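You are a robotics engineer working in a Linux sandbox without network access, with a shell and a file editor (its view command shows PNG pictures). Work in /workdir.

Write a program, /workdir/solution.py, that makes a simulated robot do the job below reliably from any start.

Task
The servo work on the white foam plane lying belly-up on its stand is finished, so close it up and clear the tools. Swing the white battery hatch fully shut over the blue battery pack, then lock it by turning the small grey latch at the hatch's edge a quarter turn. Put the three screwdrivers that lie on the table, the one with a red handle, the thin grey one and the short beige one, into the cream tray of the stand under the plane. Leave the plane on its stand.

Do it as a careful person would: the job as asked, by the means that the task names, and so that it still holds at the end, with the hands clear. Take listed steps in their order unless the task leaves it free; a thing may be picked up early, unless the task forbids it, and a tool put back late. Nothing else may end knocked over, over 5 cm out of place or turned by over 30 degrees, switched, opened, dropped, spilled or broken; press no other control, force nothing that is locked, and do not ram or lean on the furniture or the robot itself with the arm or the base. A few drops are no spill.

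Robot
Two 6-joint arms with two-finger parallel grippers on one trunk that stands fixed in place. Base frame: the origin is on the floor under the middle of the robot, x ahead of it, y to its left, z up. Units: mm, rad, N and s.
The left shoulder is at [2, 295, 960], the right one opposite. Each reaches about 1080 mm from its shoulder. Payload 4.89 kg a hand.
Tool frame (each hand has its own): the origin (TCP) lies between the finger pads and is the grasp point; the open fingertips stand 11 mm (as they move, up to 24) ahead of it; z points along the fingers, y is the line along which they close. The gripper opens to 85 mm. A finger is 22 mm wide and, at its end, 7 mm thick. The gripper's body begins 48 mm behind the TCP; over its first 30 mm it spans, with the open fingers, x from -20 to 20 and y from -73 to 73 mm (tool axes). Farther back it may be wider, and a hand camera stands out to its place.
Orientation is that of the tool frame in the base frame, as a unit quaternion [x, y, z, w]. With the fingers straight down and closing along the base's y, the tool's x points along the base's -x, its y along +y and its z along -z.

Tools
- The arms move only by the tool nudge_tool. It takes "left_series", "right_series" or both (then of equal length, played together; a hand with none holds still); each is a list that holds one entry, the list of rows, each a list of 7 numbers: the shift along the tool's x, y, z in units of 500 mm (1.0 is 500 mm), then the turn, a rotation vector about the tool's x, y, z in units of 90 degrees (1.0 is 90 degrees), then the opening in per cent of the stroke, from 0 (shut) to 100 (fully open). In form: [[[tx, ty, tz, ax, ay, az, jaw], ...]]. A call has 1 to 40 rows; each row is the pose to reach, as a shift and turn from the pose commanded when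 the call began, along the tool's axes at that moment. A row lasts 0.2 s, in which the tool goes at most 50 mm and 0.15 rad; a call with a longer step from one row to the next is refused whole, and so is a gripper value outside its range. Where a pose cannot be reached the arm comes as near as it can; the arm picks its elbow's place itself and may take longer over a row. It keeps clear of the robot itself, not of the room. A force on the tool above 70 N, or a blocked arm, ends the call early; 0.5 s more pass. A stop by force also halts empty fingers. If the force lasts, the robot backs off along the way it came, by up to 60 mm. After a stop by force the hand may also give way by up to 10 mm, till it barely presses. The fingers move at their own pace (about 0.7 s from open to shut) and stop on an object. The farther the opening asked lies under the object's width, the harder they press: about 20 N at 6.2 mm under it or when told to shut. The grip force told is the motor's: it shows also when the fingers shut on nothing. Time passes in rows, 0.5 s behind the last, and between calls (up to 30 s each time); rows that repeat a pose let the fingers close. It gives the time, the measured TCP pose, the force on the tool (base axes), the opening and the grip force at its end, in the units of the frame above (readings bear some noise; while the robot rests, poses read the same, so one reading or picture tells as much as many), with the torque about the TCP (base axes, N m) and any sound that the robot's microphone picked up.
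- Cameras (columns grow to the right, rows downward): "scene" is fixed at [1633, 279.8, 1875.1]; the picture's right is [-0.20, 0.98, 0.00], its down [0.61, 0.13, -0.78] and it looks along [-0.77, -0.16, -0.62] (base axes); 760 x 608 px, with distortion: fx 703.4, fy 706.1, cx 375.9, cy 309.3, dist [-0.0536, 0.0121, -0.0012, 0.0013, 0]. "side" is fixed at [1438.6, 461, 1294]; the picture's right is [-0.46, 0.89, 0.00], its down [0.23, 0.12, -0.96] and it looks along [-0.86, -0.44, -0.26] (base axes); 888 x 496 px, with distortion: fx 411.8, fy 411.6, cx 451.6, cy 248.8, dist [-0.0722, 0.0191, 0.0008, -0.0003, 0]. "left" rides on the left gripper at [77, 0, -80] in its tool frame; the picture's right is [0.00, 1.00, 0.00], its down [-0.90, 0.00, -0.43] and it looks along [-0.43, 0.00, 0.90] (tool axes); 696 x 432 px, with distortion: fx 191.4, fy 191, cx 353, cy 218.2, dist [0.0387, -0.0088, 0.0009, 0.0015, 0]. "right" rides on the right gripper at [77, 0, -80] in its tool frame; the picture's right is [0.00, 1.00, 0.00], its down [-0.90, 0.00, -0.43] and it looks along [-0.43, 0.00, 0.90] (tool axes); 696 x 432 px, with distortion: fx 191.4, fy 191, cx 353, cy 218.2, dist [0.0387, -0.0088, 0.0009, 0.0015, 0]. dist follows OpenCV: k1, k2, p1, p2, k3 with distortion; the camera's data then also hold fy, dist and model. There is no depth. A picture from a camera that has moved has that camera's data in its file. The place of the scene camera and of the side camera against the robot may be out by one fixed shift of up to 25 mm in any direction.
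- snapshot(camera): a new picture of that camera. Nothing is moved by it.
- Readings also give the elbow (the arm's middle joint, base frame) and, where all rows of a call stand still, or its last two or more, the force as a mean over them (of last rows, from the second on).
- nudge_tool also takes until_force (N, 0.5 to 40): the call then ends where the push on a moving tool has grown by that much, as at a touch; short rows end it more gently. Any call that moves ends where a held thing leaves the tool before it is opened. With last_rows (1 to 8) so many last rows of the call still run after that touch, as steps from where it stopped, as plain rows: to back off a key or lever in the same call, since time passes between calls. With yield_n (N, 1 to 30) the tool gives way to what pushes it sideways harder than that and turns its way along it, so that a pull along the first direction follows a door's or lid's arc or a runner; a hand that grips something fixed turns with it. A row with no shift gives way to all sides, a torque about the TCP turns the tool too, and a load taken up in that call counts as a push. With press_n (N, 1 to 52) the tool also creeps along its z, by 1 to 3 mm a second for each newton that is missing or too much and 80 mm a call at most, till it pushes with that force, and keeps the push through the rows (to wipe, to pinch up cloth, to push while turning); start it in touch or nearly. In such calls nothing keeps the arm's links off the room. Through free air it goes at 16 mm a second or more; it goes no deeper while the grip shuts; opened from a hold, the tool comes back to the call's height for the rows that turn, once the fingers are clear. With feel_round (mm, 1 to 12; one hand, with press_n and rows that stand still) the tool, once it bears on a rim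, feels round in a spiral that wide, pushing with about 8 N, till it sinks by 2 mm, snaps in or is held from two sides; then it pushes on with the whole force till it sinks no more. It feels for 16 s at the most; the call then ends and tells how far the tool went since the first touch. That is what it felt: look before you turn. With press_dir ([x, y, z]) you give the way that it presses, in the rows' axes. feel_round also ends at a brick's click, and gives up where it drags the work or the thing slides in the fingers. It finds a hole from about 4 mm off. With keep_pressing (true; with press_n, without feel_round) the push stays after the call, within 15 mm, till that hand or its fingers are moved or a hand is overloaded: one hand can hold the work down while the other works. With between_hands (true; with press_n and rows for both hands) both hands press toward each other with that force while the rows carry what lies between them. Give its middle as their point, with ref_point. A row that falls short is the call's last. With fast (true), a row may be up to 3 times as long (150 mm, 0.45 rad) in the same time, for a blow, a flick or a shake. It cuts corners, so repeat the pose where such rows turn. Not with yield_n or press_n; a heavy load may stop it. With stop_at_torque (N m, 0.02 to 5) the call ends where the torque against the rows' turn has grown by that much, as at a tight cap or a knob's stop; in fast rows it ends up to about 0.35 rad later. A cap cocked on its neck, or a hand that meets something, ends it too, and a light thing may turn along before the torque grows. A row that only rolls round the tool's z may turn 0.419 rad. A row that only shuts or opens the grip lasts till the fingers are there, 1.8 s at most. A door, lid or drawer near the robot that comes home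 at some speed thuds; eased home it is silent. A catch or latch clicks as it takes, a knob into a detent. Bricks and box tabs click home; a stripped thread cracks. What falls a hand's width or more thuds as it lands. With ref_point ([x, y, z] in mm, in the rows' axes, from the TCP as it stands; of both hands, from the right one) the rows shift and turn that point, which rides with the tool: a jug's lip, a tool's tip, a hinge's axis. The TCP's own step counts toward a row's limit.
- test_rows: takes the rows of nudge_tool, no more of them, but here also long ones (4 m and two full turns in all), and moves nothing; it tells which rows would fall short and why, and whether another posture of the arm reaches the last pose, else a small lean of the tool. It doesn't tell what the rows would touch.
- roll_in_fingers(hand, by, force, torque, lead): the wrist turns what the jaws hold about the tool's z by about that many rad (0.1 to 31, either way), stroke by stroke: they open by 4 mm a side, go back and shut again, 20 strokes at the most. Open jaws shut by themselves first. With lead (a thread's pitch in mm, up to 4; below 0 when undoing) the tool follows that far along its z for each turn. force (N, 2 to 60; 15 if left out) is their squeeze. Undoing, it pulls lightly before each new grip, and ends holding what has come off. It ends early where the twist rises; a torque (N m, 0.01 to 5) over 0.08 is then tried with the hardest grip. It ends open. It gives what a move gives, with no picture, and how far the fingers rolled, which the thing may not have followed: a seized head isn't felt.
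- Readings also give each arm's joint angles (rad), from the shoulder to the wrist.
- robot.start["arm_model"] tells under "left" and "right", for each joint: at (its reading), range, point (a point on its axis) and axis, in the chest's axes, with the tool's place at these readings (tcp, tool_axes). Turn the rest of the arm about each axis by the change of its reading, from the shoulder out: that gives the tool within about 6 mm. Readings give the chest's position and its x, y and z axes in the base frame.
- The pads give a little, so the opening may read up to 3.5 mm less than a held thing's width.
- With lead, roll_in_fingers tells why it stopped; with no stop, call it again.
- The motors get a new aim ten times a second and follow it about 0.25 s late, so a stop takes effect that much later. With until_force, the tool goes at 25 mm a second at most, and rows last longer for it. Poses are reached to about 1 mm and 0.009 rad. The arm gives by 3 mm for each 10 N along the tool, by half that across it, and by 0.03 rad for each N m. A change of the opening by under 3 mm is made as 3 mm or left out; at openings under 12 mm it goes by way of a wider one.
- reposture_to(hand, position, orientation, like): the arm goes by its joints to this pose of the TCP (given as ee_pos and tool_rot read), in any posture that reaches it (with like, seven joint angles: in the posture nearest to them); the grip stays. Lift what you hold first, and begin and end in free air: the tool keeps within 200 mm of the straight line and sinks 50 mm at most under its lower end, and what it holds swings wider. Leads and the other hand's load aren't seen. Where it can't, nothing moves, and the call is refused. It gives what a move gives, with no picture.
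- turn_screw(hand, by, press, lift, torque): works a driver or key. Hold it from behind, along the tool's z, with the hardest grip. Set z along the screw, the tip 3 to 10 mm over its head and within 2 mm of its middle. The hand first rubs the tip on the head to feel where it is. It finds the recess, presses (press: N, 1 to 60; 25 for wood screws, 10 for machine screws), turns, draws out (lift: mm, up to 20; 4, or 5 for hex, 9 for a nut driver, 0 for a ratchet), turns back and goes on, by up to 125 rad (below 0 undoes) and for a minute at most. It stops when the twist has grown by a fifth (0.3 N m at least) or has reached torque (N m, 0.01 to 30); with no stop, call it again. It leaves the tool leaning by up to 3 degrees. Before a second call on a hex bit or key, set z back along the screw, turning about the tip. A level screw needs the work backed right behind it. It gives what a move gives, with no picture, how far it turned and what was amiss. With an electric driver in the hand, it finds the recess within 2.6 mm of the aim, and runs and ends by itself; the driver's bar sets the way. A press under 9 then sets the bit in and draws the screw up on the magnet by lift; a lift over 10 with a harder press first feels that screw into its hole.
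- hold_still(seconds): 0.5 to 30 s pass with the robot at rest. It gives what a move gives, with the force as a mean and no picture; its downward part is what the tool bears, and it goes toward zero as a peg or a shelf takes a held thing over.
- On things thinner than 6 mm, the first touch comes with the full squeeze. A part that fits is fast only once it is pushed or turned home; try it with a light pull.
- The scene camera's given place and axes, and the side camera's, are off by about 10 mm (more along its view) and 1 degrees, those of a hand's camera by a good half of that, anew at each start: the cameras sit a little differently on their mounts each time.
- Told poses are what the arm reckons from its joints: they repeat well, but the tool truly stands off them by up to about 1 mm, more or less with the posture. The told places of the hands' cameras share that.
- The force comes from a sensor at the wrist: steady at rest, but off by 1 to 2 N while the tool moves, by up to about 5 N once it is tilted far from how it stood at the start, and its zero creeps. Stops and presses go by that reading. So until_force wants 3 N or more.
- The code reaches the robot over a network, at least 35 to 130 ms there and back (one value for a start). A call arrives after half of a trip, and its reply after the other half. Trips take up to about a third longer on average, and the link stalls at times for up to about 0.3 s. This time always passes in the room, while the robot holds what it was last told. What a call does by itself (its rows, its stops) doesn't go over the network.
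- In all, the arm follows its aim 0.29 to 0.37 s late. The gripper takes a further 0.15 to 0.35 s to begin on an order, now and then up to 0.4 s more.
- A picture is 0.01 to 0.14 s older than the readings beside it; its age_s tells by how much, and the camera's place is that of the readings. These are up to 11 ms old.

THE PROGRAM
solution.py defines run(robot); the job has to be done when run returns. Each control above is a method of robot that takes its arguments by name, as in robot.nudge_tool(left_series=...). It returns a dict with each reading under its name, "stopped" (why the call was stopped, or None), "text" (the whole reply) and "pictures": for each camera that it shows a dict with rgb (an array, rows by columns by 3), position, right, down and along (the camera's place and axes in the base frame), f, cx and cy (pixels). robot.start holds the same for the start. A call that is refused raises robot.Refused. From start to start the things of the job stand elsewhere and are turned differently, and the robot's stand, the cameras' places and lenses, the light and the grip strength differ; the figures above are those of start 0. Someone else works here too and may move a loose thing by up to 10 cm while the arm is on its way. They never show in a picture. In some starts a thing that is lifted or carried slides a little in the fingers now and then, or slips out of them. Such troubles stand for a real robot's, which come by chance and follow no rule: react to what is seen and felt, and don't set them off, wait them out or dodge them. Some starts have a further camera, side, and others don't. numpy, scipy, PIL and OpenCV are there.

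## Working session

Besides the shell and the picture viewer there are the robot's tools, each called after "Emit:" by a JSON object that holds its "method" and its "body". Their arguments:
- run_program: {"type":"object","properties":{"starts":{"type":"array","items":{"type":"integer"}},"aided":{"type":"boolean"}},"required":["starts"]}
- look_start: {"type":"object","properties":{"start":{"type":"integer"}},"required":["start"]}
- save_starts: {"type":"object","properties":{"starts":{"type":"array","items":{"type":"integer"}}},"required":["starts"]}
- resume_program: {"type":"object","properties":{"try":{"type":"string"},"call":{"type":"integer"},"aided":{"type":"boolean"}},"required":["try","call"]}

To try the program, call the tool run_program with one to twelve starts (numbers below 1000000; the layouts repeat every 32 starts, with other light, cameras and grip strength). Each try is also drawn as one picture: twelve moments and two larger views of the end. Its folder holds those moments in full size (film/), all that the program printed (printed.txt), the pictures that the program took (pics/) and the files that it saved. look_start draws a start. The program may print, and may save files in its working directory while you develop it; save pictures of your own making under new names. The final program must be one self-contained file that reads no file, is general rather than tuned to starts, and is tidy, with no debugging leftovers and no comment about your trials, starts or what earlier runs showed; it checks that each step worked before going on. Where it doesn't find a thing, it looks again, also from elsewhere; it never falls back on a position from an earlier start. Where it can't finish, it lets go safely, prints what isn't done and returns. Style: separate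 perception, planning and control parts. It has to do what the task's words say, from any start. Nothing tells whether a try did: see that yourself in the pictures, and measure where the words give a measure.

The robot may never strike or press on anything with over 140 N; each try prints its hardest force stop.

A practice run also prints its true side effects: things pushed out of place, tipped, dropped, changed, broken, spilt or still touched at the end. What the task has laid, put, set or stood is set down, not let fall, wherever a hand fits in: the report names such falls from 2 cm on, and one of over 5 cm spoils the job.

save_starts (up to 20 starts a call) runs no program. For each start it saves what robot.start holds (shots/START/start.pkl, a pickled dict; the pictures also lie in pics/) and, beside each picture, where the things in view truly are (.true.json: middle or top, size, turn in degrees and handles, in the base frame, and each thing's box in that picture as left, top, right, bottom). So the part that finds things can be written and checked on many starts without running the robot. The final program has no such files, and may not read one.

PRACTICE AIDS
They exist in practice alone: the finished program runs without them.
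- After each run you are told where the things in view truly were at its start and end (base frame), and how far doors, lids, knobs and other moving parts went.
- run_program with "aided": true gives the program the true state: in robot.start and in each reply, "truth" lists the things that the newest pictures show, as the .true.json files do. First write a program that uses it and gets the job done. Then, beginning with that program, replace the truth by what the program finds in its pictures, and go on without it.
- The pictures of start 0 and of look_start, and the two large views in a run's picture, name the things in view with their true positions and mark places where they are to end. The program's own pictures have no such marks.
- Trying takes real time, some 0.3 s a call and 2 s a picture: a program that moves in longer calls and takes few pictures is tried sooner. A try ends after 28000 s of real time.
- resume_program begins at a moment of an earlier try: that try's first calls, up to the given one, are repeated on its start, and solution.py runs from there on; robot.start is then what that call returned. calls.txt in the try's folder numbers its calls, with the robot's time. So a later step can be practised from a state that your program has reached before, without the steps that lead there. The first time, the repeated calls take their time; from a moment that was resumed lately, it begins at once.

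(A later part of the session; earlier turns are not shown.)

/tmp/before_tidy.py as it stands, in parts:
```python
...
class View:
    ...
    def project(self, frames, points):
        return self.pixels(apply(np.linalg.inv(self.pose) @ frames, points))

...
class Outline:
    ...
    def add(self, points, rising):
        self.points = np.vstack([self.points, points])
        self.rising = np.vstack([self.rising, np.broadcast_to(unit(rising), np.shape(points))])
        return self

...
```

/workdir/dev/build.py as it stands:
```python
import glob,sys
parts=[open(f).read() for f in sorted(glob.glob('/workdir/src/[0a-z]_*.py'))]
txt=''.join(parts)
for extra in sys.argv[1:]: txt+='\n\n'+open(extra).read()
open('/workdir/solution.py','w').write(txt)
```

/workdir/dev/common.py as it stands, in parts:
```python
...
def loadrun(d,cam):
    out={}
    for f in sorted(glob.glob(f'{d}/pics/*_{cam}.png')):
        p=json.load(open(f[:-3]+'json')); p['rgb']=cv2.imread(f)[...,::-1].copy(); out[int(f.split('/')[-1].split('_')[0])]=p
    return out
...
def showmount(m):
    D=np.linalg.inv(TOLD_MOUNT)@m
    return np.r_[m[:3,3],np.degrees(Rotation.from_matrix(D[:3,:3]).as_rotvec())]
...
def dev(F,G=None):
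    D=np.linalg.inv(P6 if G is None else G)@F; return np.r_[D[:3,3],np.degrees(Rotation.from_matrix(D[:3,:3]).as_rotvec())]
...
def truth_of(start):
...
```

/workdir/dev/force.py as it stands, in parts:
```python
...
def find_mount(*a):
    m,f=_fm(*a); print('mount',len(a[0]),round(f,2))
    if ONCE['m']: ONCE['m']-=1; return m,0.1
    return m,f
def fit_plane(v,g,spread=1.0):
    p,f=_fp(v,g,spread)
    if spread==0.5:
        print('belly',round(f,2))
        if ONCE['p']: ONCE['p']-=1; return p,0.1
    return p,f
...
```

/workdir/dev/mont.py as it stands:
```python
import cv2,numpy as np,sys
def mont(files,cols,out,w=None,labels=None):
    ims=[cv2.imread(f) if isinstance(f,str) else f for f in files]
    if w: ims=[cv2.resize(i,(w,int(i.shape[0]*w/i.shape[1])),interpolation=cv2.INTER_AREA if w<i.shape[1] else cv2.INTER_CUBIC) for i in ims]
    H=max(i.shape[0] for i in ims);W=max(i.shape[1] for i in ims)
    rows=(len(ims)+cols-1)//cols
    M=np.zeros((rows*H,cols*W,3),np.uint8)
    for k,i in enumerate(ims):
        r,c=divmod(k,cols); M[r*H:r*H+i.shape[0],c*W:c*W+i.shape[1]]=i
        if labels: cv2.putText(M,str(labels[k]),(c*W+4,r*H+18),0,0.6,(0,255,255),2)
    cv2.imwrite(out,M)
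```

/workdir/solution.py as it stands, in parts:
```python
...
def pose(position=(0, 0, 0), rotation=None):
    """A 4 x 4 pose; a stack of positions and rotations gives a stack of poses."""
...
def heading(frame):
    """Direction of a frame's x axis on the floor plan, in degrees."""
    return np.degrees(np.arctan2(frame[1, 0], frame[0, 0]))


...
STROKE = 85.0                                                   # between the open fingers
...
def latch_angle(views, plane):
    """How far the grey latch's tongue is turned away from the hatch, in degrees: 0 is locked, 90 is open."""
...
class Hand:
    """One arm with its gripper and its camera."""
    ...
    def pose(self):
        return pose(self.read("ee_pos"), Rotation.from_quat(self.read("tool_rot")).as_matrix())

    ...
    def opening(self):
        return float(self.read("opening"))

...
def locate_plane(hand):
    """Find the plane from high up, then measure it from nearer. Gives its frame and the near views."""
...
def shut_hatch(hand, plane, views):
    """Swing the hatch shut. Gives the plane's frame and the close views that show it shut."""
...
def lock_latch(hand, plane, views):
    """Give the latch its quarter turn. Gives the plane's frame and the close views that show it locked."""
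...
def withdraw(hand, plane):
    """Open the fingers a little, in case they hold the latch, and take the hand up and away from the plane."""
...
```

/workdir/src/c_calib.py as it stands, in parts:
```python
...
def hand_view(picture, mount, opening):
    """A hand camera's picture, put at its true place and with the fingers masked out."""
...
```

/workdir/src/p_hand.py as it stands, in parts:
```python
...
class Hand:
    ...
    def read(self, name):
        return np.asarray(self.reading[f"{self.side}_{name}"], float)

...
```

View /tmp/m527.png

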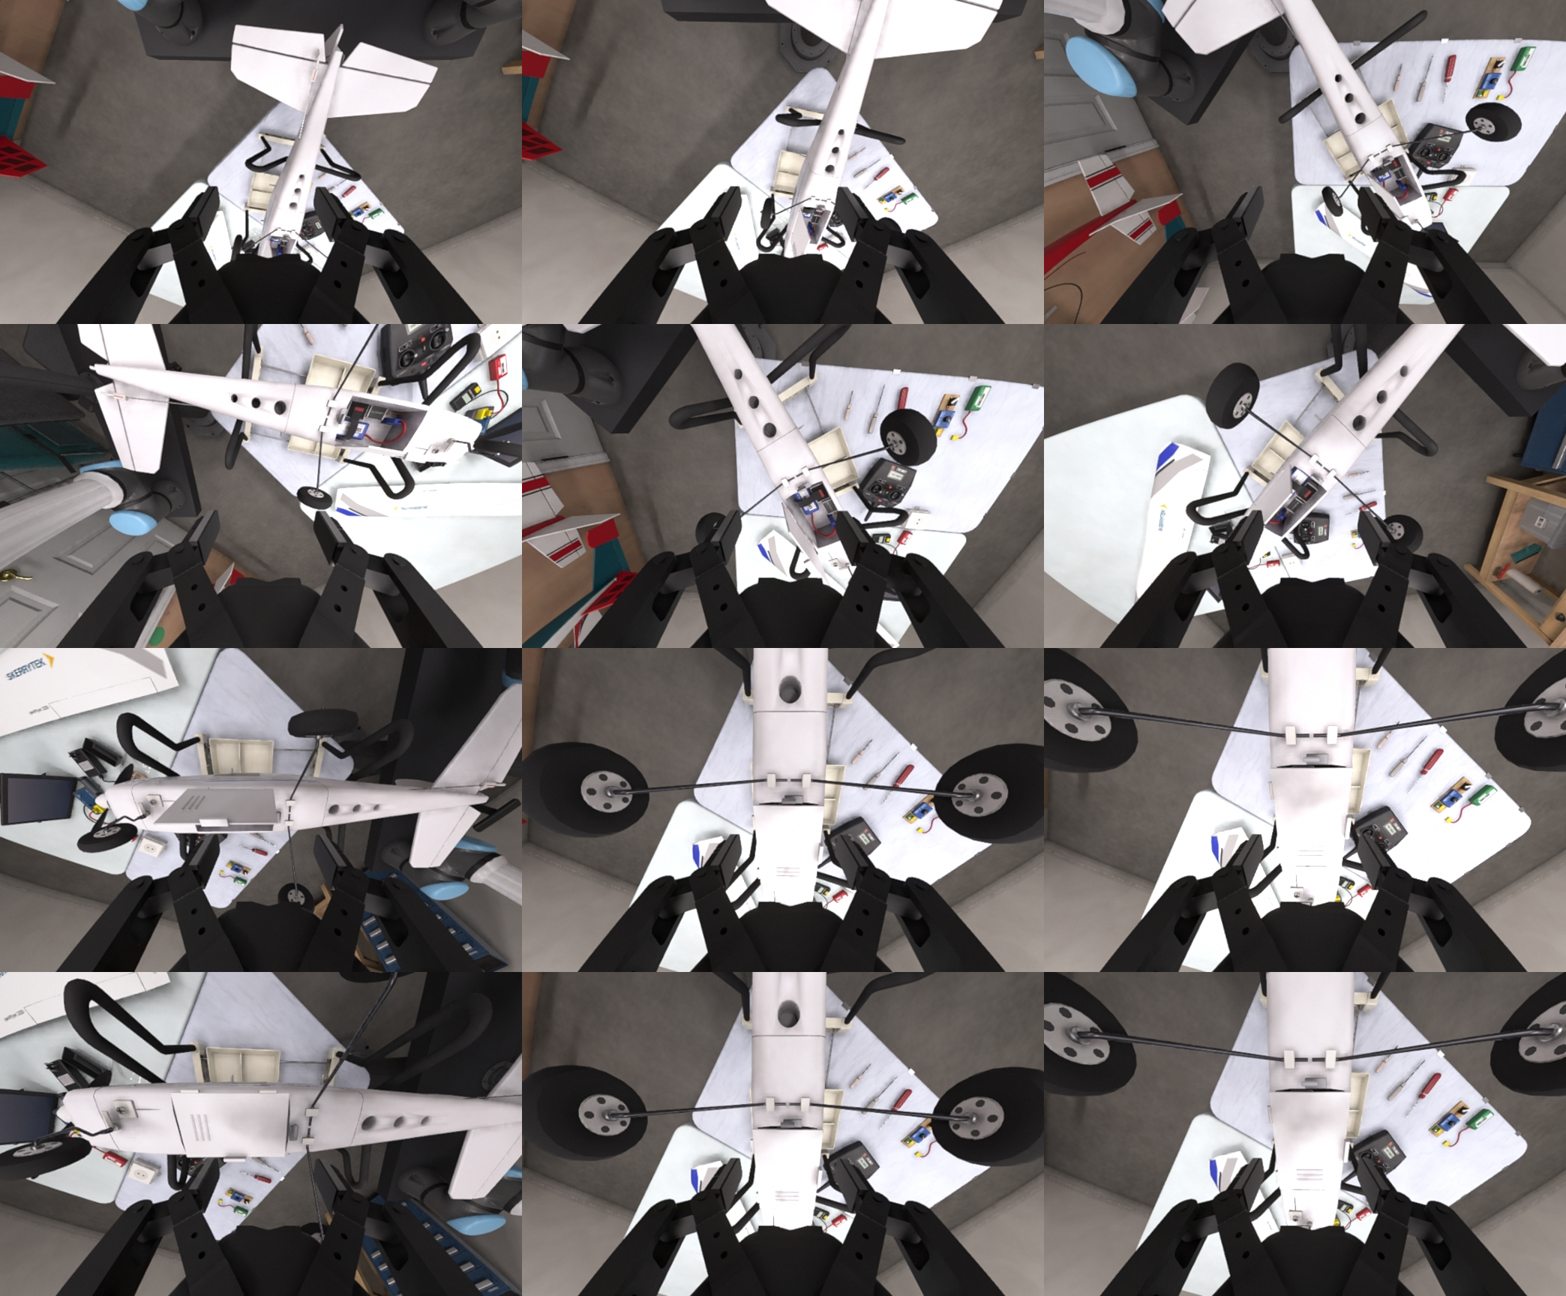

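```bash
cd /workdir && cat > dev/planeerr.py <<'E'
import os; os.environ['OMP_NUM_THREADS']='1'
exec(open('/workdir/dev/common.py').read())
from multiprocessing import Pool
cv2.setNumThreads(1)
def one(d):
    start=int(d.split('start')[1]); T=truth_of(start); out='%-13s'%d[5:]
    P=loadrun(d,'right'); R=[P[k] for k in sorted(P)]
    if int(d[5:8])>17: R=R[1:]
    if len(R)<13: return out
    m,f=find_mount(R[:7],85.); V=[hand_view(p,m,85.) for p in R]
    plane,f2=fit_plane(V[4:7],T['plane']); 
    plane,f3=fit_plane(V[7:10],plane,.5)
    return out+' mount %s %.2f plane %.2f %.2f err %s'%(showmount(m),f,f2,f3,dev(plane,T['plane']))
if __name__=='__main__':
    ds=sorted(sum([glob.glob(a) for a in sys.argv[1:]],[]))
    with Pool(2) as p:
        for s in p.imap(one,ds): print(s,flush=True)
E
python3 dev/planeerr.py 'runs/019_*' 'runs/017_*' 'runs/016_*'
```

```text
016_start49   mount [ 82.38   0.34 -79.74   0.14   0.08   0.02] 0.45 plane 0.50 0.39 err [-0.66  0.88 -0.43 -0.49  0.21  0.23]
016_start50   mount [ 78.36  -4.35 -75.86  -0.29   0.29   0.3 ] 0.49 plane 0.53 0.38 err [-0.73  0.98 -0.78 -0.35  0.39  0.18]
016_start51   mount [ 74.87   6.5  -81.4    0.32   0.27  -0.51] 0.48 plane 0.54 0.39 err [ 0.21  0.19 -0.7  -0.23  0.15  0.04]
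016_start52   mount [ 83.38  -6.92 -83.64  -0.27   0.06  -0.03] 0.40 plane 0.46 0.38 err [ 0.15  0.78 -0.37 -0.4   0.14  0.07]
016_start53   mount [ 84.03  -1.37 -81.57  -0.09   0.04  -0.07] 0.47 plane 0.55 0.41 err [-1.07  1.41 -0.71 -0.19  0.22  0.2 ]
016_start54   mount [ 74.34   7.79 -71.28   0.35   0.21   0.16] 0.40 plane 0.50 0.35 err [ 0.07 -0.55 -0.07 -0.57  0.18 -0.05]
016_start56   mount [ 79.25   3.52 -69.72  -0.11  -0.07  -0.31] 0.42 plane 0.54 0.36 err [-0.95  1.67 -0.39 -0.36  0.26  0.06]
016_start57   mount [ 78.96   4.35 -83.38  -0.32  -0.57  -0.02] 0.54 plane 0.57 0.40 err [ 0.2  -0.57  0.48 -0.35 -0.07  0.12]
016_start59   mount [ 74.93   2.96 -70.77  -0.13  -0.13   0.18] 0.49 plane 0.57 0.37 err [-0.03 -0.68 -0.73 -0.21  0.57 -0.04]
016_start61   mount [ 72.31   0.84 -79.01   0.92  -0.55   0.64] 0.50 plane 0.52 0.38 err [ 0.05  0.78 -0.74 -0.55  0.42  0.05]
016_start62   mount [ 77.24  -1.48 -81.09  -0.47   0.99  -0.46] 0.51 plane 0.54 0.40 err [-0.48  0.43 -0.21 -0.28  0.22 -0.1 ]
016_start63   mount [ 80.4   -2.61 -89.92  -0.38  -0.2   -0.01] 0.46 plane 0.51 0.41 err [ 0.31  0.28 -1.05 -0.36  0.34  0.13]
017_start131  mount [ 77.38  -1.57 -91.36   0.68   0.38  -0.1 ] 0.47 plane 0.49 0.39 err [-0.43  0.43 -1.27 -0.53  0.43  0.16]
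017_start166  mount [ 73.05   3.77 -77.15   0.79  -0.34   0.2 ] 0.44 plane 0.53 0.37 err [-0.37  0.36 -1.21 -0.12  0.47  0.28]
017_start201  mount [ 80.94   2.49 -85.32   0.19   0.4    0.13] 0.43 plane 0.51 0.39 err [-0.02  0.32 -0.51 -0.32  0.3   0.07]
017_start236  mount [ 74.73   1.7  -72.24   0.62   0.19   0.4 ] 0.51 plane 0.54 0.36 err [ 0.13 -0.09 -0.54 -0.33  0.2   0.13]
017_start271 
017_start306  mount [ 77.08   5.73 -80.02  -0.48   0.26  -0.05] 0.49 plane 0.55 0.38 err [-0.5   0.06 -1.06 -0.34  0.2   0.03]
017_start341  mount [ 74.42  -3.61 -75.87   0.25   0.74  -0.54] 0.54 plane 0.53 0.37 err [-0.03  0.09 -0.83 -0.4   0.38  0.12]
017_start376  mount [ 79.56   4.68 -87.82   0.14   0.38   0.65] 0.44 plane 0.51 0.40 err [-0.6   0.79 -1.14 -0.08  0.26  0.26]
017_start411  mount [ 68.47  -1.61 -70.41  -0.48  -0.38  -0.56] 0.54 plane 0.55 0.35 err [-0.42  0.5  -0.69 -0.33  0.24  0.2 ]
017_start446  mount [ 79.19   5.88 -68.3   -0.74   0.17   0.44] 0.50 plane 0.56 0.35 err [-0.44  0.03 -1.63 -0.57  0.24  0.08]
017_start481  mount [ 72.55  -4.26 -78.75   0.22   0.36  -0.4 ] 0.45 plane 0.51 0.36 err [ 0.13  0.25 -1.36 -0.17  0.29  0.14]
017_start96   mount [ 76.9    1.25 -84.32   0.12   0.12  -0.58] 0.47 plane 0.53 0.39 err [-0.22  0.13 -0.93 -0.63  0.28  0.04]
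019_start527  mount [ 79.59  -1.8  -92.95   0.17   0.15  -0.26] 0.45 plane 0.49 0.39 err [ 1.77 -0.04 -1.09 -0.56  0.03  0.18]
019_start546  mount [ 77.94  -2.13 -75.31  -0.14   0.07  -0.53] 0.54 plane 0.53 0.38 err [-0.38  0.27 -0.76 -0.28  0.25  0.04]
019_start581  mount [ 83.99  -3.68 -87.26   0.02   0.36   0.14] 0.50 plane 0.51 0.40 err [ 0.56  0.68 -0.83 -0.29  0.11  0.2 ]
019_start616  mount [ 72.56  -3.13 -79.75  -0.12  -0.02  -0.56] 0.45 plane 0.53 0.37 err [-0.2  -0.44  0.69 -0.45  0.18 -0.1 ]
019_start651  mount [ 75.09   6.19 -79.72  -0.79  -0.32  -0.62] 0.48 plane 0.54 0.38 err [-0.06  0.81 -1.55 -0.36  0.24  0.02]
019_start690  mount [ 81.56  -3.63 -83.43  -0.03  -0.3   -0.23] 0.52 plane 0.55 0.40 err [ 0.2  -0.27 -0.9  -0.54  0.35  0.08]
019_start725  mount [ 76.07   0.06 -77.     0.21  -0.1    0.26] 0.42 plane 0.48 0.36 err [ 0.68 -0.19 -1.31 -0.33  0.32  0.15]
019_start760  mount [ 72.23   3.59 -73.47   0.19   0.12  -0.16] 0.53 plane 0.57 0.36 err [-0.7   0.08 -1.22 -0.51  0.3  -0.02]
019_start795  mount [ 76.34   3.84 -78.81   0.81   0.14  -0.09] 0.43 plane 0.46 0.37 err [ 0.2   0.03 -0.84 -0.38  0.31  0.  ]
019_start830  mount [ 69.94  -4.77 -77.27  -1.13  -0.53  -0.05] 0.54 plane 0.53 0.36 err [ 0.02  0.4  -0.83 -0.54  0.48  0.14]
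019_start833  mount [ 74.75  -3.88 -76.57  -0.2    0.01   0.47] 0.58 plane 0.55 0.37 err [-0.31 -0.53 -0.   -0.5   0.24  0.04]
019_start877  mount [ 75.87  -1.75 -85.35  -0.09   0.5   -0.25] 0.49 plane 0.53 0.39 err [-0.01  0.15 -0.57 -0.8   0.13  0.05]
```

```bash
cd /workdir && sed -n '/^def run/,$p' src/r_tools.py; cat > dev/latchlog.py <<'E'
np.set_printoptions(suppress=True,linewidth=220,precision=2)
_play=Hand.play
def play(self,poses,**o):
    r=_play(self,poses,**o); a=self.reading; s=self.side
    D=np.linalg.inv(poses[-1])@self.pose()
    if a['clock']>20:
        print('t',a['clock'],o,'pos',a[s+'_ee_pos'],'miss',D[:3,3],'yaw %.1f'%heading(self.pose()),'F',a[s+'_force'],'T',a[s+'_ft_torque'],'open',a[s+'_opening'],a[s+'_finger_force'],'|',a['stopped'],[l for l in a['text'].split('\n') if 'heard' in l])
    return r
Hand.play=play
_snap=Hand.snapshot
def snapshot(self):
    r=self.robot.snapshot(camera=self.side)
    picture=r["pictures"][self.side]
    if self.opening() > STROKE - 1: self.open_pictures.append(picture)
    for t in r.get('truth',[]):
        if 'latch' in t['name'] or 'right main' in t['name']: print('    truth',{k:v for k,v in t.items() if k in('name','centre','yaw','angle','turned')})
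    return picture
Hand.snapshot=snapshot
def run(robot):
    hand=Hand(robot,'right')
    plane,views=locate_plane(hand); print('plane',plane[:3,3])
    plane,views=shut_hatch(hand,plane,views); print('plane',plane[:3,3],'latch',latch_angle(views,plane))
    try: plane,views=lock_latch(hand,plane,views)
    except Trouble as e: print(e)
    withdraw(hand,plane)
E
cp solution.py /tmp/solution_v19.py; python3 dev/build.py dev/latchlog.py
```

```text
def run(robot):
    """Do the job, and print what is not done."""
    undone = []
    plane = close_up(Hand(robot, "right"), undone)
    if plane is None:
        undone.append("putting the screwdrivers into the tray: the stand was not found")
    else:
        clear_tools(Hand(robot, "left"), plane, undone)
    for line in undone:
        print("Not done:", line)
    if not undone:
        print("The hatch is shut and locked, and the three screwdrivers lie in the tray.")
```

Emit:
{"method": "run_program", "body": {"starts": [527,546], "aided": true}}

```text
start 527: the program ran to its end; ended at 107 s after 62 calls; force stops 0; side effects: none; picture: runs/020_start527/film.png
truly, at the start (base frame, mm): battery hatch middle [721.0, -140.0, 1166.0], turned to 80.0 degrees (shut 0.0, open 165.0); hatch latch middle [650.0, -86.0, 1131.0], turned to 90.0 degrees (shut 0.0, open 90.0); flat screwdriver middle [779.0, 285.0, 770.0], turned -34.0 degrees; parts tray middle [741.0, -72.0, 797.0], turned 168.0 degrees; fine screwdriver middle [716.0, 232.0, 768.0], turned 135.0 degrees; pocket screwdriver middle [640.0, 166.0, 766.0], turned 135.0 degrees; elevator link adjuster middle [246.0, -55.0, 1092.0], turned to 360.0 degrees (shut 0.0, open 1080.0); left main wheel middle [603.0, -210.0, 1194.0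], turned to -0.2 degrees (shut 0.0, open 360.0); elevator middle [209.0, -11.0, 1068.0], turned to 3.0 degrees (shut 0.0, open 30.0); rudder link adjuster middle [255.0, 10.0, 1033.0], turned to -360.0 degrees (shut 0.0, open 1080.0); right main wheel middle [646.0, 38.0, 1200.0], turned to -0.2 degrees (shut 0.0, open 360.0); foam trainer plane middle [589.0, -76.0, 1037.0], turned 170.0 degrees; battery strap middle [692.0, -115.0, 1086.0], its own corners [[696.0, -130.0, 1064.0], [680.0, -127.0, 1065.0], [688.0, -88.0, 1090.0], [704.0, -91.0, 1089.0]], 79% lying open; rudder middle [181.0, -3.0, 976.0], turned to -3.0 degrees (shut 0.0, open 35.0); hook-and-loop tab middle [698.0, -79.0, 1087.0], turned 170.0 degrees; battery pack middle [694.0, -108.0, 1074.0], turned 170.0 degrees
truly, at the end (base frame, mm): battery hatch middle [729.0, -101.0, 1121.0], turned to -0.0 degrees (shut 0.0, open 165.0); hatch latch middle [652.0, -87.0, 1131.0], turned to 89.8 degrees (shut 0.0, open 90.0); flat screwdriver middle [779.0, 285.0, 770.0], turned -34.0 degrees; parts tray middle [743.0, -72.0, 797.0], turned 168.0 degrees; fine screwdriver middle [716.0, 232.0, 768.0], turned 135.0 degrees; pocket screwdriver middle [640.0, 166.0, 766.0], turned 135.0 degrees; left main wheel middle [605.0, -212.0, 1192.0], turned to -0.1 degrees (shut 0.0, open 360.0); elevator link adjuster middle [248.0, -56.0, 1091.0], turned to 360.0 degrees (shut 0.0, open 1080.0); elevator middle [211.0, -11.0, 1067.0], turned to 3.4 degrees (shut 0.0, open 30.0); rudder link adjuster middle [257.0, 9.0, 1033.0], turned to -360.0 degrees (shut 0.0, open 1080.0); right main wheel middle [648.0, 36.0, 1201.0], turned to -0.1 degrees (shut 0.0, open 360.0); foam trainer plane middle [591.0, -76.0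, 1037.0], turned 170.0 degrees; rudder middle [184.0, -2.0, 975.0], turned to -3.0 degrees (shut 0.0, open 35.0)
truly, parts that move: battery hatch turns from 0 (shut) to 165 (open) degrees: 80 at the start, -0 to 80 on the way, -0 at the end; hatch latch turns from 0 (shut) to 90 (open) degrees: 90 at the start, 89.1 to 90 on the way, 89.8 at the end; elevator link adjuster turns from 0 (shut) to 1080 (open) degrees: 360 at the start, 360 to 360 on the way, 360 at the end; left main wheel turns from 0 (shut) to 360 (open) degrees: -0.2 at the start, -0.2 to -0.1 on the way, -0.1 at the end; elevator turns from 0 (shut) to 30 (open) degrees: 3 at the start, 3 to 3.4 on the way, 3.4 at the end; rudder link adjuster turns from 0 (shut) to 1080 (open) degrees: -360 at the start, -360 to -360 on the way, -360 at the end; right main wheel turns from 0 (shut) to 360 (open) degrees: -0.2 at the start, -0.2 to -0.1 on the way, -0.1 at the end; rudder turns from 0 (shut) to 35 (open) degrees: -3 at the start, -3 to -3 on the way, -3 at the end
 {} pos [718.2, -103.5, 1185.5] miss [ 0.05 -1.1   0.71] yaw 170.1 F [0.7, 0.3, 0.1] T [-0.07, 0.09, 0.02] open 84.8 0.0 | None []
    truth {'name': 'hatch latch', 'centre': [651.0, -87.0, 1131.0]}
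    truth {'name': 'right main wheel', 'centre': [647.0, 37.0, 1200.0]}
t 81.8 {} pos [691.4, -87.0, 1203.1] miss [-0.82  0.12 -0.22] yaw -99.8 F [1.3, 0.0, 0.4] T [0.0, 0.18, 0.02] open 84.8 0.1 | None []
    truth {'name': 'hatch latch', 'centre': [651.0, -87.0, 1131.0]}
    truth {'name': 'right main wheel', 'centre': [647.0, 37.0, 1200.0]}
t 83.4 {} pos [654.4, -91.5, 1166.6] miss [ 0.15  0.05 -0.01] yaw -99.8 F [1.8, -1.0, 0.5] T [0.12, 0.24, 0.02] open 22.5 0.1 | None []
t 85.7 {'until_force': 4} pos [654.0, -90.8, 1153.6] miss [-0.24 -0.1  -0.49] yaw -100.2 F [1.4, -0.1, 0.5] T [0.01, 0.19, 0.04] open 22.5 0.0 | None []
t 87.9 {} pos [653.4, -90.8, 1153.3] miss [0.11 0.57 0.33] yaw -100.3 F [-1.1, -0.4, 0.1] T [0.08, 0.21, 0.02] open 9.2 30.5 | None []
t 90.0 {} pos [653.4, -90.8, 1153.3] miss [0. 0. 0.] yaw -100.3 F [1.4, -0.6, 0.1] T [0.08, 0.18, 0.03] open 22.5 0.1 | None []
t 91.5 {} pos [655.6, -92.6, 1193.2] miss [ 0.54 -0.48  0.01] yaw -100.3 F [-0.7, -0.7, -0.3] T [0.09, -0.09, -0.01] open 22.5 0.0 | None []
t 94.9 {} pos [675.7, -94.9, 1193.5] miss [-0.14  0.61 -0.15] yaw 170.4 F [0.3, -1.3, 0.8] T [0.16, 0.02, -0.01] open 84.8 0.1 | None []
    truth {'name': 'hatch latch', 'centre': [652.0, -87.0, 1131.0]}
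    truth {'name': 'right main wheel', 'centre': [648.0, 36.0, 1201.0]}
t 96.3 {} pos [719.1, -102.9, 1185.9] miss [0.41 0.01 0.2 ] yaw 170.5 F [0.6, -1.5, 0.1] T [0.2, 0.08, 0.01] open 84.8 0.1 | None []
    truth {'name': 'hatch latch', 'centre': [652.0, -87.0, 1131.0]}
    truth {'name': 'right main wheel', 'centre': [648.0, 36.0, 1201.0]}
t 99.7 {} pos [692.8, -88.4, 1202.6] miss [-0.1  -0.4   0.13] yaw -100.1 F [1.2, -0.3, -0.2] T [0.03, 0.17, 0.01] open 84.8 0.1 | None []
    truth {'name': 'hatch latch', 'centre': [652.0, -87.0, 1131.0]}
    truth {'name': 'right main wheel', 'centre': [648.0, 36.0, 1201.0]}
the latch would not turn
t 101.1 {} pos [692.9, -88.8, 1204.6] miss [ 0.38 -0.17  0.05] yaw -100.2 F [1.3, -1.5, -0.8] T [0.2, 0.17, 0.0] open 84.8 0.0 | None []
t 103.6 {} pos [656.1, -101.8, 1259.6] miss [-0.4   0.19 -0.25] yaw -149.6 F [0.6, 0.1, 0.3] T [0.0, 0.08, 0.01] open 84.8 0.2 | None []
t 106.6 {} pos [429.9, -329.9, 1340.6] miss [ 0.1  0.1 -0.6] yaw 180.0 F [0.7, -0.4, 0.5] T [0.06, 0.1, -0.01] open 84.8 0.1 | None []

start 546: the program ran to its end; ended at 78 s after 40 calls; force stops 0; side effects: none; picture: runs/020_start546/film.png
truly, at the start (base frame, mm): battery hatch middle [721.0, -140.0, 1166.0], turned to 80.0 degrees (shut 0.0, open 165.0); hatch latch middle [650.0, -86.0, 1131.0], turned to 90.0 degrees (shut 0.0, open 90.0); flat screwdriver middle [823.0, 315.0, 770.0], turned -37.0 degrees; parts tray middle [741.0, -72.0, 797.0], turned 168.0 degrees; fine screwdriver middle [716.0, 232.0, 768.0], turned 135.0 degrees; pocket screwdriver middle [640.0, 166.0, 766.0], turned 135.0 degrees; left main wheel middle [603.0, -210.0, 1194.0], turned to -0.2 degrees (shut 0.0, open 360.0); elevator link adjuster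 middle [246.0, -55.0, 1092.0], turned to 360.0 degrees (shut 0.0, open 1080.0); right main wheel middle [646.0, 38.0, 1200.0], turned to -0.2 degrees (shut 0.0, open 360.0); elevator middle [209.0, -11.0, 1068.0], turned to 3.0 degrees (shut 0.0, open 30.0); rudder link adjuster middle [255.0, 10.0, 1033.0], turned to -360.0 degrees (shut 0.0, open 1080.0); rudder middle [181.0, -3.0, 976.0], turned to -3.0 degrees (shut 0.0, open 35.0); foam trainer plane middle [589.0, -76.0, 1037.0], turned 170.0 degrees; battery strap middle [692.0, -115.0, 1086.0], its own corners [[696.0, -130.0, 1064.0], [680.0, -127.0, 1065.0], [688.0, -88.0, 1090.0], [704.0, -91.0, 1089.0]], 79% lying open; battery pack middle [694.0, -108.0, 1074.0], turned 170.0 degrees
truly, at the end (base frame, mm): battery hatch middle [726.0, -100.0, 1121.0], turned to -0.0 degrees (shut 0.0, open 165.0); hatch latch middle [652.0, -90.0, 1131.0], turned to 0.2 degrees (shut 0.0, open 90.0); flat screwdriver middle [823.0, 315.0, 770.0], turned -37.0 degrees; parts tray middle [741.0, -72.0, 797.0], turned 168.0 degrees; fine screwdriver middle [716.0, 232.0, 768.0], turned 135.0 degrees; pocket screwdriver middle [640.0, 166.0, 766.0], turned 135.0 degrees; left main wheel middle [603.0, -210.0, 1193.0], turned to -0.1 degrees (shut 0.0, open 360.0); elevator link adjuster middle [246.0, -55.0, 1092.0], turned to 360.0 degrees (shut 0.0, open 1080.0); right main wheel middle [646.0, 38.0, 1200.0], turned to -0.1 degrees (shut 0.0, open 360.0); elevator middle [209.0, -11.0, 1068.0], turned to 3.4 degrees (shut 0.0, open 30.0); rudder link adjuster middle [255.0, 10.0, 1033.0], turned to -360.0 degrees (shut 0.0, open 1080.0); rudder middle [181.0, -2.0, 976.0], turned to -3.0 degrees (shut 0.0, open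 35.0); foam trainer plane middle [589.0, -76.0, 1037.0], turned 170.0 degrees
truly, parts that move: battery hatch turns from 0 (shut) to 165 (open) degrees: 80 at the start, -0 to 80 on the way, -0 at the end; hatch latch turns from 0 (shut) to 90 (open) degrees: 90 at the start, 0.2 to 90 on the way, 0.2 at the end; left main wheel turns from 0 (shut) to 360 (open) degrees: -0.2 at the start, -0.2 to -0.1 on the way, -0.1 at the end; elevator link adjuster turns from 0 (shut) to 1080 (open) degrees: 360 at the start, 360 to 360 on the way, 360 at the end; right main wheel turns from 0 (shut) to 360 (open) degrees: -0.2 at the start, -0.2 to -0.1 on the way, -0.1 at the end; elevator turns from 0 (shut) to 30 (open) degrees: 3 at the start, 3 to 3.4 on the way, 3.4 at the end; rudder link adjuster turns from 0 (shut) to 1080 (open) degrees: -360 at the start, -360 to -360 on the way, -360 at the end; rudder turns from 0 (shut) to 35 (open) degrees: -3 at the start, -3 to -3 on the way, -3 at the end
.6] miss [-0.12  0.01  0.26] yaw -99.7 F [0.3, 0.0, 0.5] T [0.0, 0.0, -0.01] open 85.2 0.2 | None []
    truth {'name': 'hatch latch', 'centre': [650.0, -86.0, 1131.0]}
    truth {'name': 'right main wheel', 'centre': [646.0, 38.0, 1200.0]}
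plane [ 649.08  -89.05 1125.29] latch 92.5
t 47.6 {} pos [651.5, -90.4, 1167.6] miss [ 0.15 -0.33 -0.2 ] yaw -99.8 F [0.1, 0.6, 0.5] T [-0.06, 0.0, 0.01] open 22.0 0.0 | None []
t 48.8 {} pos [651.5, -90.4, 1167.6] miss [ 0.15 -0.33 -0.2 ] yaw -100.1 F [0.2, 0.6, 0.7] T [-0.07, 0.01, 0.02] open 22.0 0.0 | None []
t 51.2 {'until_force': 4} pos [650.5, -90.0, 1153.6] miss [ 0.18 -0.03  0.33] yaw -100.1 F [0.1, 0.2, 0.5] T [-0.03, 0.01, 0.03] open 22.0 0.1 | None []
t 53.4 {} pos [650.4, -90.0, 1153.7] miss [ 0.02  0.1  -0.09] yaw -100.1 F [-0.3, 0.1, 0.9] T [0.0, 0.01, 0.03] open 4.0 30.7 | None []
t 59.8 {'stop_at_torque': 0.2} pos [650.1, -89.7, 1153.7] miss [0.42 0.05 0.26] yaw 170.4 F [0.1, 0.5, 0.8] T [-0.08, -0.02, 0.04] open 4.0 30.5 | None []
t 62.2 {} pos [650.1, -89.7, 1153.7] miss [ 0.  0. -0.] yaw 170.4 F [0.2, 0.6, 0.9] T [-0.07, 0.03, 0.03] open 22.0 0.1 | None []
t 63.9 {} pos [652.2, -90.9, 1193.9] miss [-0.18 -0.04 -0.27] yaw 170.4 F [0.2, 0.5, 0.2] T [-0.08, 0.02, 0.0] open 22.0 0.0 | None []
t 66.0 {} pos [671.7, -93.8, 1194.0] miss [0.65 0.49 0.14] yaw 170.2 F [0.0, 0.3, 0.6] T [-0.07, -0.01, -0.01] open 85.2 0.2 | None []
    truth {'name': 'hatch latch', 'centre': [652.0, -90.0, 1131.0]}
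    truth {'name': 'right main wheel', 'centre': [646.0, 38.0, 1200.0]}
t 67.6 {} pos [716.6, -102.1, 1186.1] miss [-0.37 -0.01  0.55] yaw 170.2 F [0.2, 0.2, 0.7] T [-0.03, 0.01, -0.01] open 85.2 0.1 | None []
    truth {'name': 'hatch latch', 'centre': [652.0, -90.0, 1131.0]}
    truth {'name': 'right main wheel', 'centre': [646.0, 38.0, 1200.0]}
t 71.2 {} pos [689.6, -87.5, 1204.0] miss [ 0.02 -0.33 -0.57] yaw -100.0 F [0.4, -0.2, 0.3] T [0.04, 0.05, 0.02] open 85.2 0.0 | None []
    truth {'name': 'hatch latch', 'centre': [652.0, -90.0, 1131.0]}
    truth {'name': 'right main wheel', 'centre': [646.0, 38.0, 1200.0]}
t 72.8 {} pos [689.7, -87.5, 1206.1] miss [-0.02 -0.08 -0.33] yaw -100.0 F [0.0, 0.4, 0.1] T [-0.06, 0.0, 0.03] open 85.2 0.1 | None []
t 75.4 {} pos [653.6, -102.7, 1260.4] miss [-0.08  0.19 -0.07] yaw -149.9 F [0.1, -0.1, 0.0] T [0.02, 0.03, 0.0] open 85.2 0.1 | None []
t 78.4 {} pos [429.2, -329.1, 1339.7] miss [0.8 0.9 0.3] yaw -179.9 F [0.2, 0.3, 0.4] T [-0.02, 0.04, 0.01] open 85.2 0.0 | None []
```

```bash
cd /workdir && grep -v "right main" runs/020_start527/printed.txt | cut -c1-210 | head -60; cat runs/020_start527/pics/*_right.true.json 2>/dev/null | head -c 1500; grep -rh "open=" runs/01[56]_*/notes.txt | grep -i "latch\|pinch" | head -30
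```

```text
    truth {'name': 'hatch latch', 'centre': [650.0, -86.0, 1131.0]}
    truth {'name': 'hatch latch', 'centre': [650.0, -86.0, 1131.0]}
    truth {'name': 'hatch latch', 'centre': [650.0, -86.0, 1131.0]}
    truth {'name': 'hatch latch', 'centre': [650.0, -86.0, 1131.0]}
    truth {'name': 'hatch latch', 'centre': [650.0, -86.0, 1131.0]}
    truth {'name': 'hatch latch', 'centre': [650.0, -86.0, 1131.0]}
t 20.7 {} pos [671.1, -128.1, 1257.3] miss [0.1  0.17 0.1 ] yaw -99.7 F [-0.2, -0.1, 0.1] T [0.01, -0.03, 0.02] open 85.3 0.1 | None []
    truth {'name': 'hatch latch', 'centre': [650.0, -86.0, 1131.0]}
plane [ 650.5   -90.38 1125.26]
t 23.9 {} pos [690.2, -164.8, 1252.3] miss [ 0.14 -0.79 -0.07] yaw -99.8 F [0.3, -0.7, 1.1] T [0.09, 0.04, 0.0] open 0.0 25.0 | None []
t 25.5 {} pos [687.3, -164.0, 1207.4] miss [ 0.33  0.06 -0.02] yaw -99.8 F [1.0, -0.4, 0.1] T [0.05, 0.13, 0.01] open 0.0 24.6 | None []
t 29.4 {} pos [697.2, -96.0, 1166.0] miss [-0.47  0.02  0.07] yaw -100.2 F [0.7, -0.2, 0.5] T [0.02, 0.09, 0.01] open 0.0 24.7 | None []
t 32.5 {'until_force': 4} pos [697.1, -93.9, 1149.2] miss [ 0.86 -0.32 -6.57] yaw -99.8 F [1.2, -0.6, 1.5] T [0.05, 0.17, 0.01] open 0.0 21.0 | stopped in row 13 (right hand): the force on the tool changed by a
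t 33.8 {} pos [699.2, -94.7, 1198.9] miss [-0.13  0.31  0.25] yaw -99.8 F [0.4, 0.2, -0.9] T [-0.04, 0.05, 0.01] open 0.0 25.0 | None []
t 37.2 {} pos [672.5, -95.4, 1194.4] miss [ 0.78 -0.42 -0.14] yaw 170.3 F [0.8, -0.1, -0.5] T [0.03, 0.11, 0.0] open 85.3 0.1 | None []
    truth {'name': 'hatch latch', 'centre': [650.0, -86.0, 1131.0]}
t 38.6 {} pos [718.1, -102.7, 1186.6] miss [-0.71  0.16  0.46] yaw 170.3 F [0.5, -0.7, -0.5] T [0.09, 0.07, 0.0] open 85.3 0.0 | None []
    truth {'name': 'hatch latch', 'centre': [650.0, -86.0, 1131.0]}
t 42.0 {} pos [690.9, -87.7, 1203.9] miss [-0.43 -0.55 -0.32] yaw -100.2 F [1.1, -0.4, -0.2] T [0.05, 0.14, 0.01] open 85.3 0.1 | None []
    truth {'name': 'hatch latch', 'centre': [650.0, -86.0, 1131.0]}
plane [ 650.97  -89.51 1124.66] latch 91.0
t 44.3 {} pos [652.5, -90.7, 1167.2] miss [ 0.39  0.48 -0.38] yaw -99.8 F [0.6, -0.3, 0.0] T [0.04, 0.07, 0.02] open 22.1 0.1 | None []
t 45.4 {} pos [653.2, -90.4, 1167.1] miss [-0.02 -0.16 -0.3 ] yaw -99.8 F [0.3, -0.4, 0.1] T [0.05, 0.03, 0.01] open 22.1 0.1 | None []
t 47.7 {'until_force': 4} pos [651.9, -90.0, 1152.7] miss [-0.02  0.44  0.65] yaw -99.8 F [1.1, -0.3, 0.4] T [0.03, 0.16, 0.03] open 22.1 0.0 | None []
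t 49.9 {} pos [651.4, -90.0, 1152.9] miss [ 0.08  0.5  -0.18] yaw -99.8 F [-1.3, -0.7, 1.0] T [0.11, 0.22, 0.01] open 10.1 30.7 | None []
t 52.0 {} pos [651.7, -90.1, 1152.8] miss [ 0.05 -0.32  0.08] yaw -99.8 F [0.7, -1.4, 0.7] T [0.2, 0.09, 0.02] open 22.1 0.0 | None []
t 53.5 {} pos [654.4, -91.0, 1192.8] miss [-0.24 -0.65 -0.1 ] yaw -99.8 F [-0.3, -0.8, 0.2] T [0.1, -0.06, 0.0] open 22.1 0.0 | None []
t 56.9 {} pos [673.9, -94.0, 1193.1] miss [0.19 0.32 0.45] yaw 170.3 F [0.1, -0.5, 0.1] T [0.05, 0.01, 0.02] open 84.8 0.0 | None []
    truth {'name': 'hatch latch', 'centre': [650.0, -86.0, 1131.0]}
t 58.3 {} pos [717.1, -102.2, 1186.0] miss [ 0.92 -0.49  0.27] yaw 170.3 F [0.2, -0.8, 1.1] T [0.09, 0.0, 0.0] open 84.8 0.0 | None []
    truth {'name': 'hatch latch', 'centre': [650.0, -86.0, 1131.0]}
t 61.7 {} pos [692.1, -87.3, 1203.0] miss [-0.14 -1.07 -0.18] yaw -99.7 F [0.9, -1.1, 0.4] T [0.15, 0.12, 0.01] open 84.8 0.1 | None []
    truth {'name': 'hatch latch', 'centre': [650.0, -86.0, 1131.0]}
t 64.0 {} pos [653.0, -90.5, 1166.6] miss [-0.27  0.48  0.17] yaw -99.8 F [1.0, -0.2, -0.1] T [0.02, 0.14, 0.02] open 22.5 0.1 | None []
t 65.1 {} pos [653.8, -91.2, 1167.5] miss [ 0.27 -0.39 -0.79] yaw -99.8 F [0.5, -0.3, -0.3] T [0.04, 0.05, 0.01] open 22.5 0.0 | None []
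t 67.7 {'until_force': 4} pos [653.0, -90.5, 1153.0] miss [-0.07 -0.21  0.25] yaw -99.8 F [0.3, -0.7, 0.3] T [0.08, 0.05, 0.03] open 22.5 0.0 | None []
t 70.0 {} pos [652.7, -90.6, 1152.8] miss [0.15 0.27 0.21] yaw -99.8 F [-2.4, -1.6, 0.0] T [0.16, 0.03, 0.0] open 10.1 30.8 | None []
t 72.1 {} pos [653.1, -90.3, 1152.9] miss [-0.37 -0.34 -0.11] yaw -99.8 F [0.8, -0.3, 0.0] T [0.03, 0.11, 0.03] open 22.1 0.1 | None []
t 73.4 {} pos [654.2, -91.7, 1192.4] miss [0.35 0.66 0.47] yaw -99.8 F [1.6, 0.2, -0.6] T [-0.04, 0.23, 0.01] open 22.1 0.1 | None []
t 76.8 {} pos [675.1, -94.3, 1193.9] miss [-0.54  0.71 -0.43] yaw 170.2 F [1.0, -0.4, -0.2] T [0.05, 0.15, 0.01] open 84.8 0.0 | None []
    truth {'name': 'hatch latch', 'centre': [651.0, -87.0, 1131.0]}
t 78.4 {} pos [718.2, -103.5, 1185.5] miss [ 0.05 -1.1   0.71] yaw 170.1 F [0.7, 0.3, 0.1] T [-0.07, 0.09, 0.02] open 84.8 0.0 | None []
    truth {'name': 'hatch latch', 'centre': [651.0, -87.0, 1131.0]}
t 81.8 {} pos [691.4, -87.0, 1203.1] miss [-0.82  0.12 -0.22] yaw -99.8 F [1.3, 0.0, 0.4] T [0.0, 0.18, 0.02] open 84.8 0.1 | None []
    truth {'name': 'hatch latch', 'centre': [651.0, -87.0, 1131.0]}
t 83.4 {} pos [654.4, -91.5, 1166.6] miss [ 0.15  0.05 -0.01] yaw -99.8 F [1.8, -1.0, 0.5] T [0.12, 0.24, 0.02] open 22.5 0.1 | None []
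t 85.7 {'until_force': 4} pos [654.0, -90.8, 1153.6] miss [-0.24 -0.1  -0.49] yaw -100.2 F [1.4, -0.1, 0.5] T [0.01, 0.19, 0.04] open 22.5 0.0 | None []
t 87.9 {} pos [653.4, -90.8, 1153.3] miss [0.11 0.57 0.33] yaw -100.3 F [-1.1, -0.4, 0.1] T [0.08, 0.21, 0.02] open 9.2 30.5 | None []
t 90.0 {} pos [653.4, -90.8, 1153.3] miss [0. 0. 0.] yaw -100.3 F [1.4, -0.6, 0.1] T [0.08, 0.18, 0.03] open 22.5 0.1 | None []
t 91.5 {} pos [655.6, -92.6, 1193.2] miss [ 0.54 -0.48  0.01] yaw -100.3 F [-0.7, -0.7, -0.3] T [0.09, -0.09, -0.01] open 22.5 0.0 | None []
t 94.9 {} pos [675.7, -94.9, 1193.5] miss [-0.14  0.61 -0.15] yaw 170.4 F [0.3, -1.3, 0.8] T [0.16, 0.02, -0.01] open 84.8 0.1 | None []
    truth {'name': 'hatch latch', 'centre': [652.0, -87.0, 1131.0]}
t 96.3 {} pos [719.1, -102.9, 1185.9] miss [0.41 0.01 0.2 ] yaw 170.5 F [0.6, -1.5, 0.1] T [0.2, 0.08, 0.01] open 84.8 0.1 | None []
    truth {'name': 'hatch latch', 'centre': [652.0, -87.0, 1131.0]}
t 99.7 {} pos [692.8, -88.4, 1202.6] miss [-0.1  -0.4   0.13] yaw -100.1 F [1.2, -0.3, -0.2] T [0.03, 0.17, 0.01] open 84.8 0.1 | None []
    truth {'name': 'hatch latch', 'centre': [652.0, -87.0, 1131.0]}
the latch would not turn
t 101.1 {} pos [692.9, -88.8, 1204.6] miss [ 0.38 -0.17  0.05] yaw -100.2 F [1.3, -1.5, -0.8] T [0.2, 0.17, 0.0] open 84.8 0.0 | None []
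t 103.6 {} pos [656.1, -101.8, 1259.6] miss [-0.4   0.19 -0.25] yaw -149.6 F [0.6, 0.1, 0.3] T [0.0, 0.08, 0.01] open 84.8 0.2 | None []
t 106.6 {} pos [429.9, -329.9, 1340.6] miss [ 0.1  0.1 -0.6] yaw 180.0 F [0.7, -0.4, 0.5] T [0.06, 0.1, -0.01] open 84.8 0.1 | None []
latch turn [0.4 -0.0 28.9 yaw -179.6] t=55.4 F=[0.8, -2.4, 0.5] open=4.0/25.7 stop=None 
latch turn [0.6 -0.2 29.0 yaw -179.5] t=57.5 F=[0.3, -0.8, 1.7] open=4.1/38.2 stop=None 
latch turn [0.4 -0.4 28.6 yaw -179.6] t=59.8 F=[-2.1, -0.2, -1.8] open=4.0/29.8 stop=None 
latch turn [1.3 -0.9 29.9 yaw -179.9] t=59.1 F=[3.1, -1.5, 2.7] open=4.0/33.7 stop=None 
latch turn [0.2 0.6 29.0 yaw -179.3] t=55.6 F=[-1.3, -1.5, 0.6] open=3.9/20.8 stop=None 
latch turn [0.2 -0.2 29.2 yaw -179.4] t=59.7 F=[0.2, 0.0, 3.7] open=4.0/25.8 stop=None 
latch turn [0.2 -0.3 29.4 yaw -179.4] t=60.0 F=[1.0, -2.8, 3.0] open=3.8/37.7 stop=None 
latch turn [-0.1 -0.4 28.2 yaw -179.5] t=54.6 F=[0.3, 0.2, -1.2] open=4.0/30.3 stop=None 
latch turn [0.7 -0.2 29.0 yaw -179.3] t=58.2 F=[2.2, -1.9, 0.3] open=4.1/31.0 stop=None 
latch turn [0.2 -0.2 28.5 yaw -179.6] t=57.0 F=[-0.3, -0.3, 0.3] open=4.1/25.5 stop=None 
latch turn [0.6 -0.8 29.3 yaw -179.1] t=59.0 F=[0.3, -3.0, 1.6] open=3.9/37.8 stop=None 
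latch turn [0.0 0.3 29.0 yaw -179.1] t=59.3 F=[-2.2, -1.5, 1.5] open=4.0/28.3 stop=None 
```

```bash
cd /workdir && python3 - <<'E'
import json,glob
seen=set()
for f in glob.glob('shots/[0-9]/pics/*.true.json')+glob.glob('start0/pics/*.true.json'):
    for t in json.load(open(f))['things']:
        if 'latch' in t['name']:
            s=json.dumps({k:v for k,v in t.items() if k!='box'})
            if s not in seen: seen.add(s); print(s)
E
grep -rh "latch down\|latch pinch\|latch at\|hatch felt\|^hatch" runs/01[3-6]_*/notes.txt | cut -c1-150 | head -70
python3 - <<'E'
exec(open('/workdir/dev/common.py').read())
d='/workdir/runs/019_start527'
P=loadrun(d,'right'); R=[P[k] for k in sorted(P)][1:]
m,f=find_mount(R[:7],85.); V=[hand_view(p,m,85.) for p in R]
plane,f3=fit_plane(V[7:10],truth_of(527)['plane'],.5)
ims=[]
for v in V[7:10]:
    u,w=v.project(plane,np.array([[0,0,3.]])); u,w=int(u[0]),int(w[0])
    im=v.rgb[w-35:w+35,u-35:u+35,::-1].astype(np.uint8); ims.append(cv2.resize(im,None,fx=7,fy=7,interpolation=cv2.INTER_CUBIC))
cv2.imwrite('/tmp/l527.png',np.hstack(ims))
E
```

```text
{"name": "hatch latch", "centre": [615.0, -51.0, 1131.0], "handles": [[614.0, -54.0, 1134.0]], "moves": "turns", "axis": [0.04, -0.03, 1.0], "pivot": [614.0, -54.0, 1126.0], "now": 90.0, "shut_open": [0.0, 90.0]}
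{"name": "hatch latch", "centre": [650.0, -86.0, 1131.0], "handles": [[650.0, -89.0, 1134.0]], "moves": "turns", "axis": [0.04, -0.03, 1.0], "pivot": [649.0, -89.0, 1126.0], "now": 90.0, "shut_open": [0.0, 90.0]}
hatch 0.52 0.00 [648.8 -88.0 1125.9 yaw -9.8]
hatch 0.25 0.50 [648.7 -87.7 1125.6 yaw -9.8]
hatch 0.31 1.00 [649.5 -88.8 1125.3 yaw -10.0]
hatch 0.12 0.00 [649.6 -88.2 1125.8 yaw -10.1]
hatch 0.04 0.50 [648.5 -87.0 1125.5 yaw -10.2]
hatch 0.09 0.00 [613.9 -54.2 1125.9 yaw -10.0]
hatch 0.74 0.00 [648.6 -87.1 1125.7 yaw -10.1]
hatch -0.17 -1.00 [649.3 -89.8 1127.1 yaw -9.8]
hatch 0.38 1.00 [649.1 -89.5 1125.2 yaw -10.1]
hatch 0.09 1.00 [649.4 -88.2 1125.3 yaw -10.0]
hatch -0.21 0.50 [613.5 -53.1 1125.8 yaw -10.1]
hatch 0.02 1.00 [649.6 -88.7 1124.9 yaw -9.9]
```

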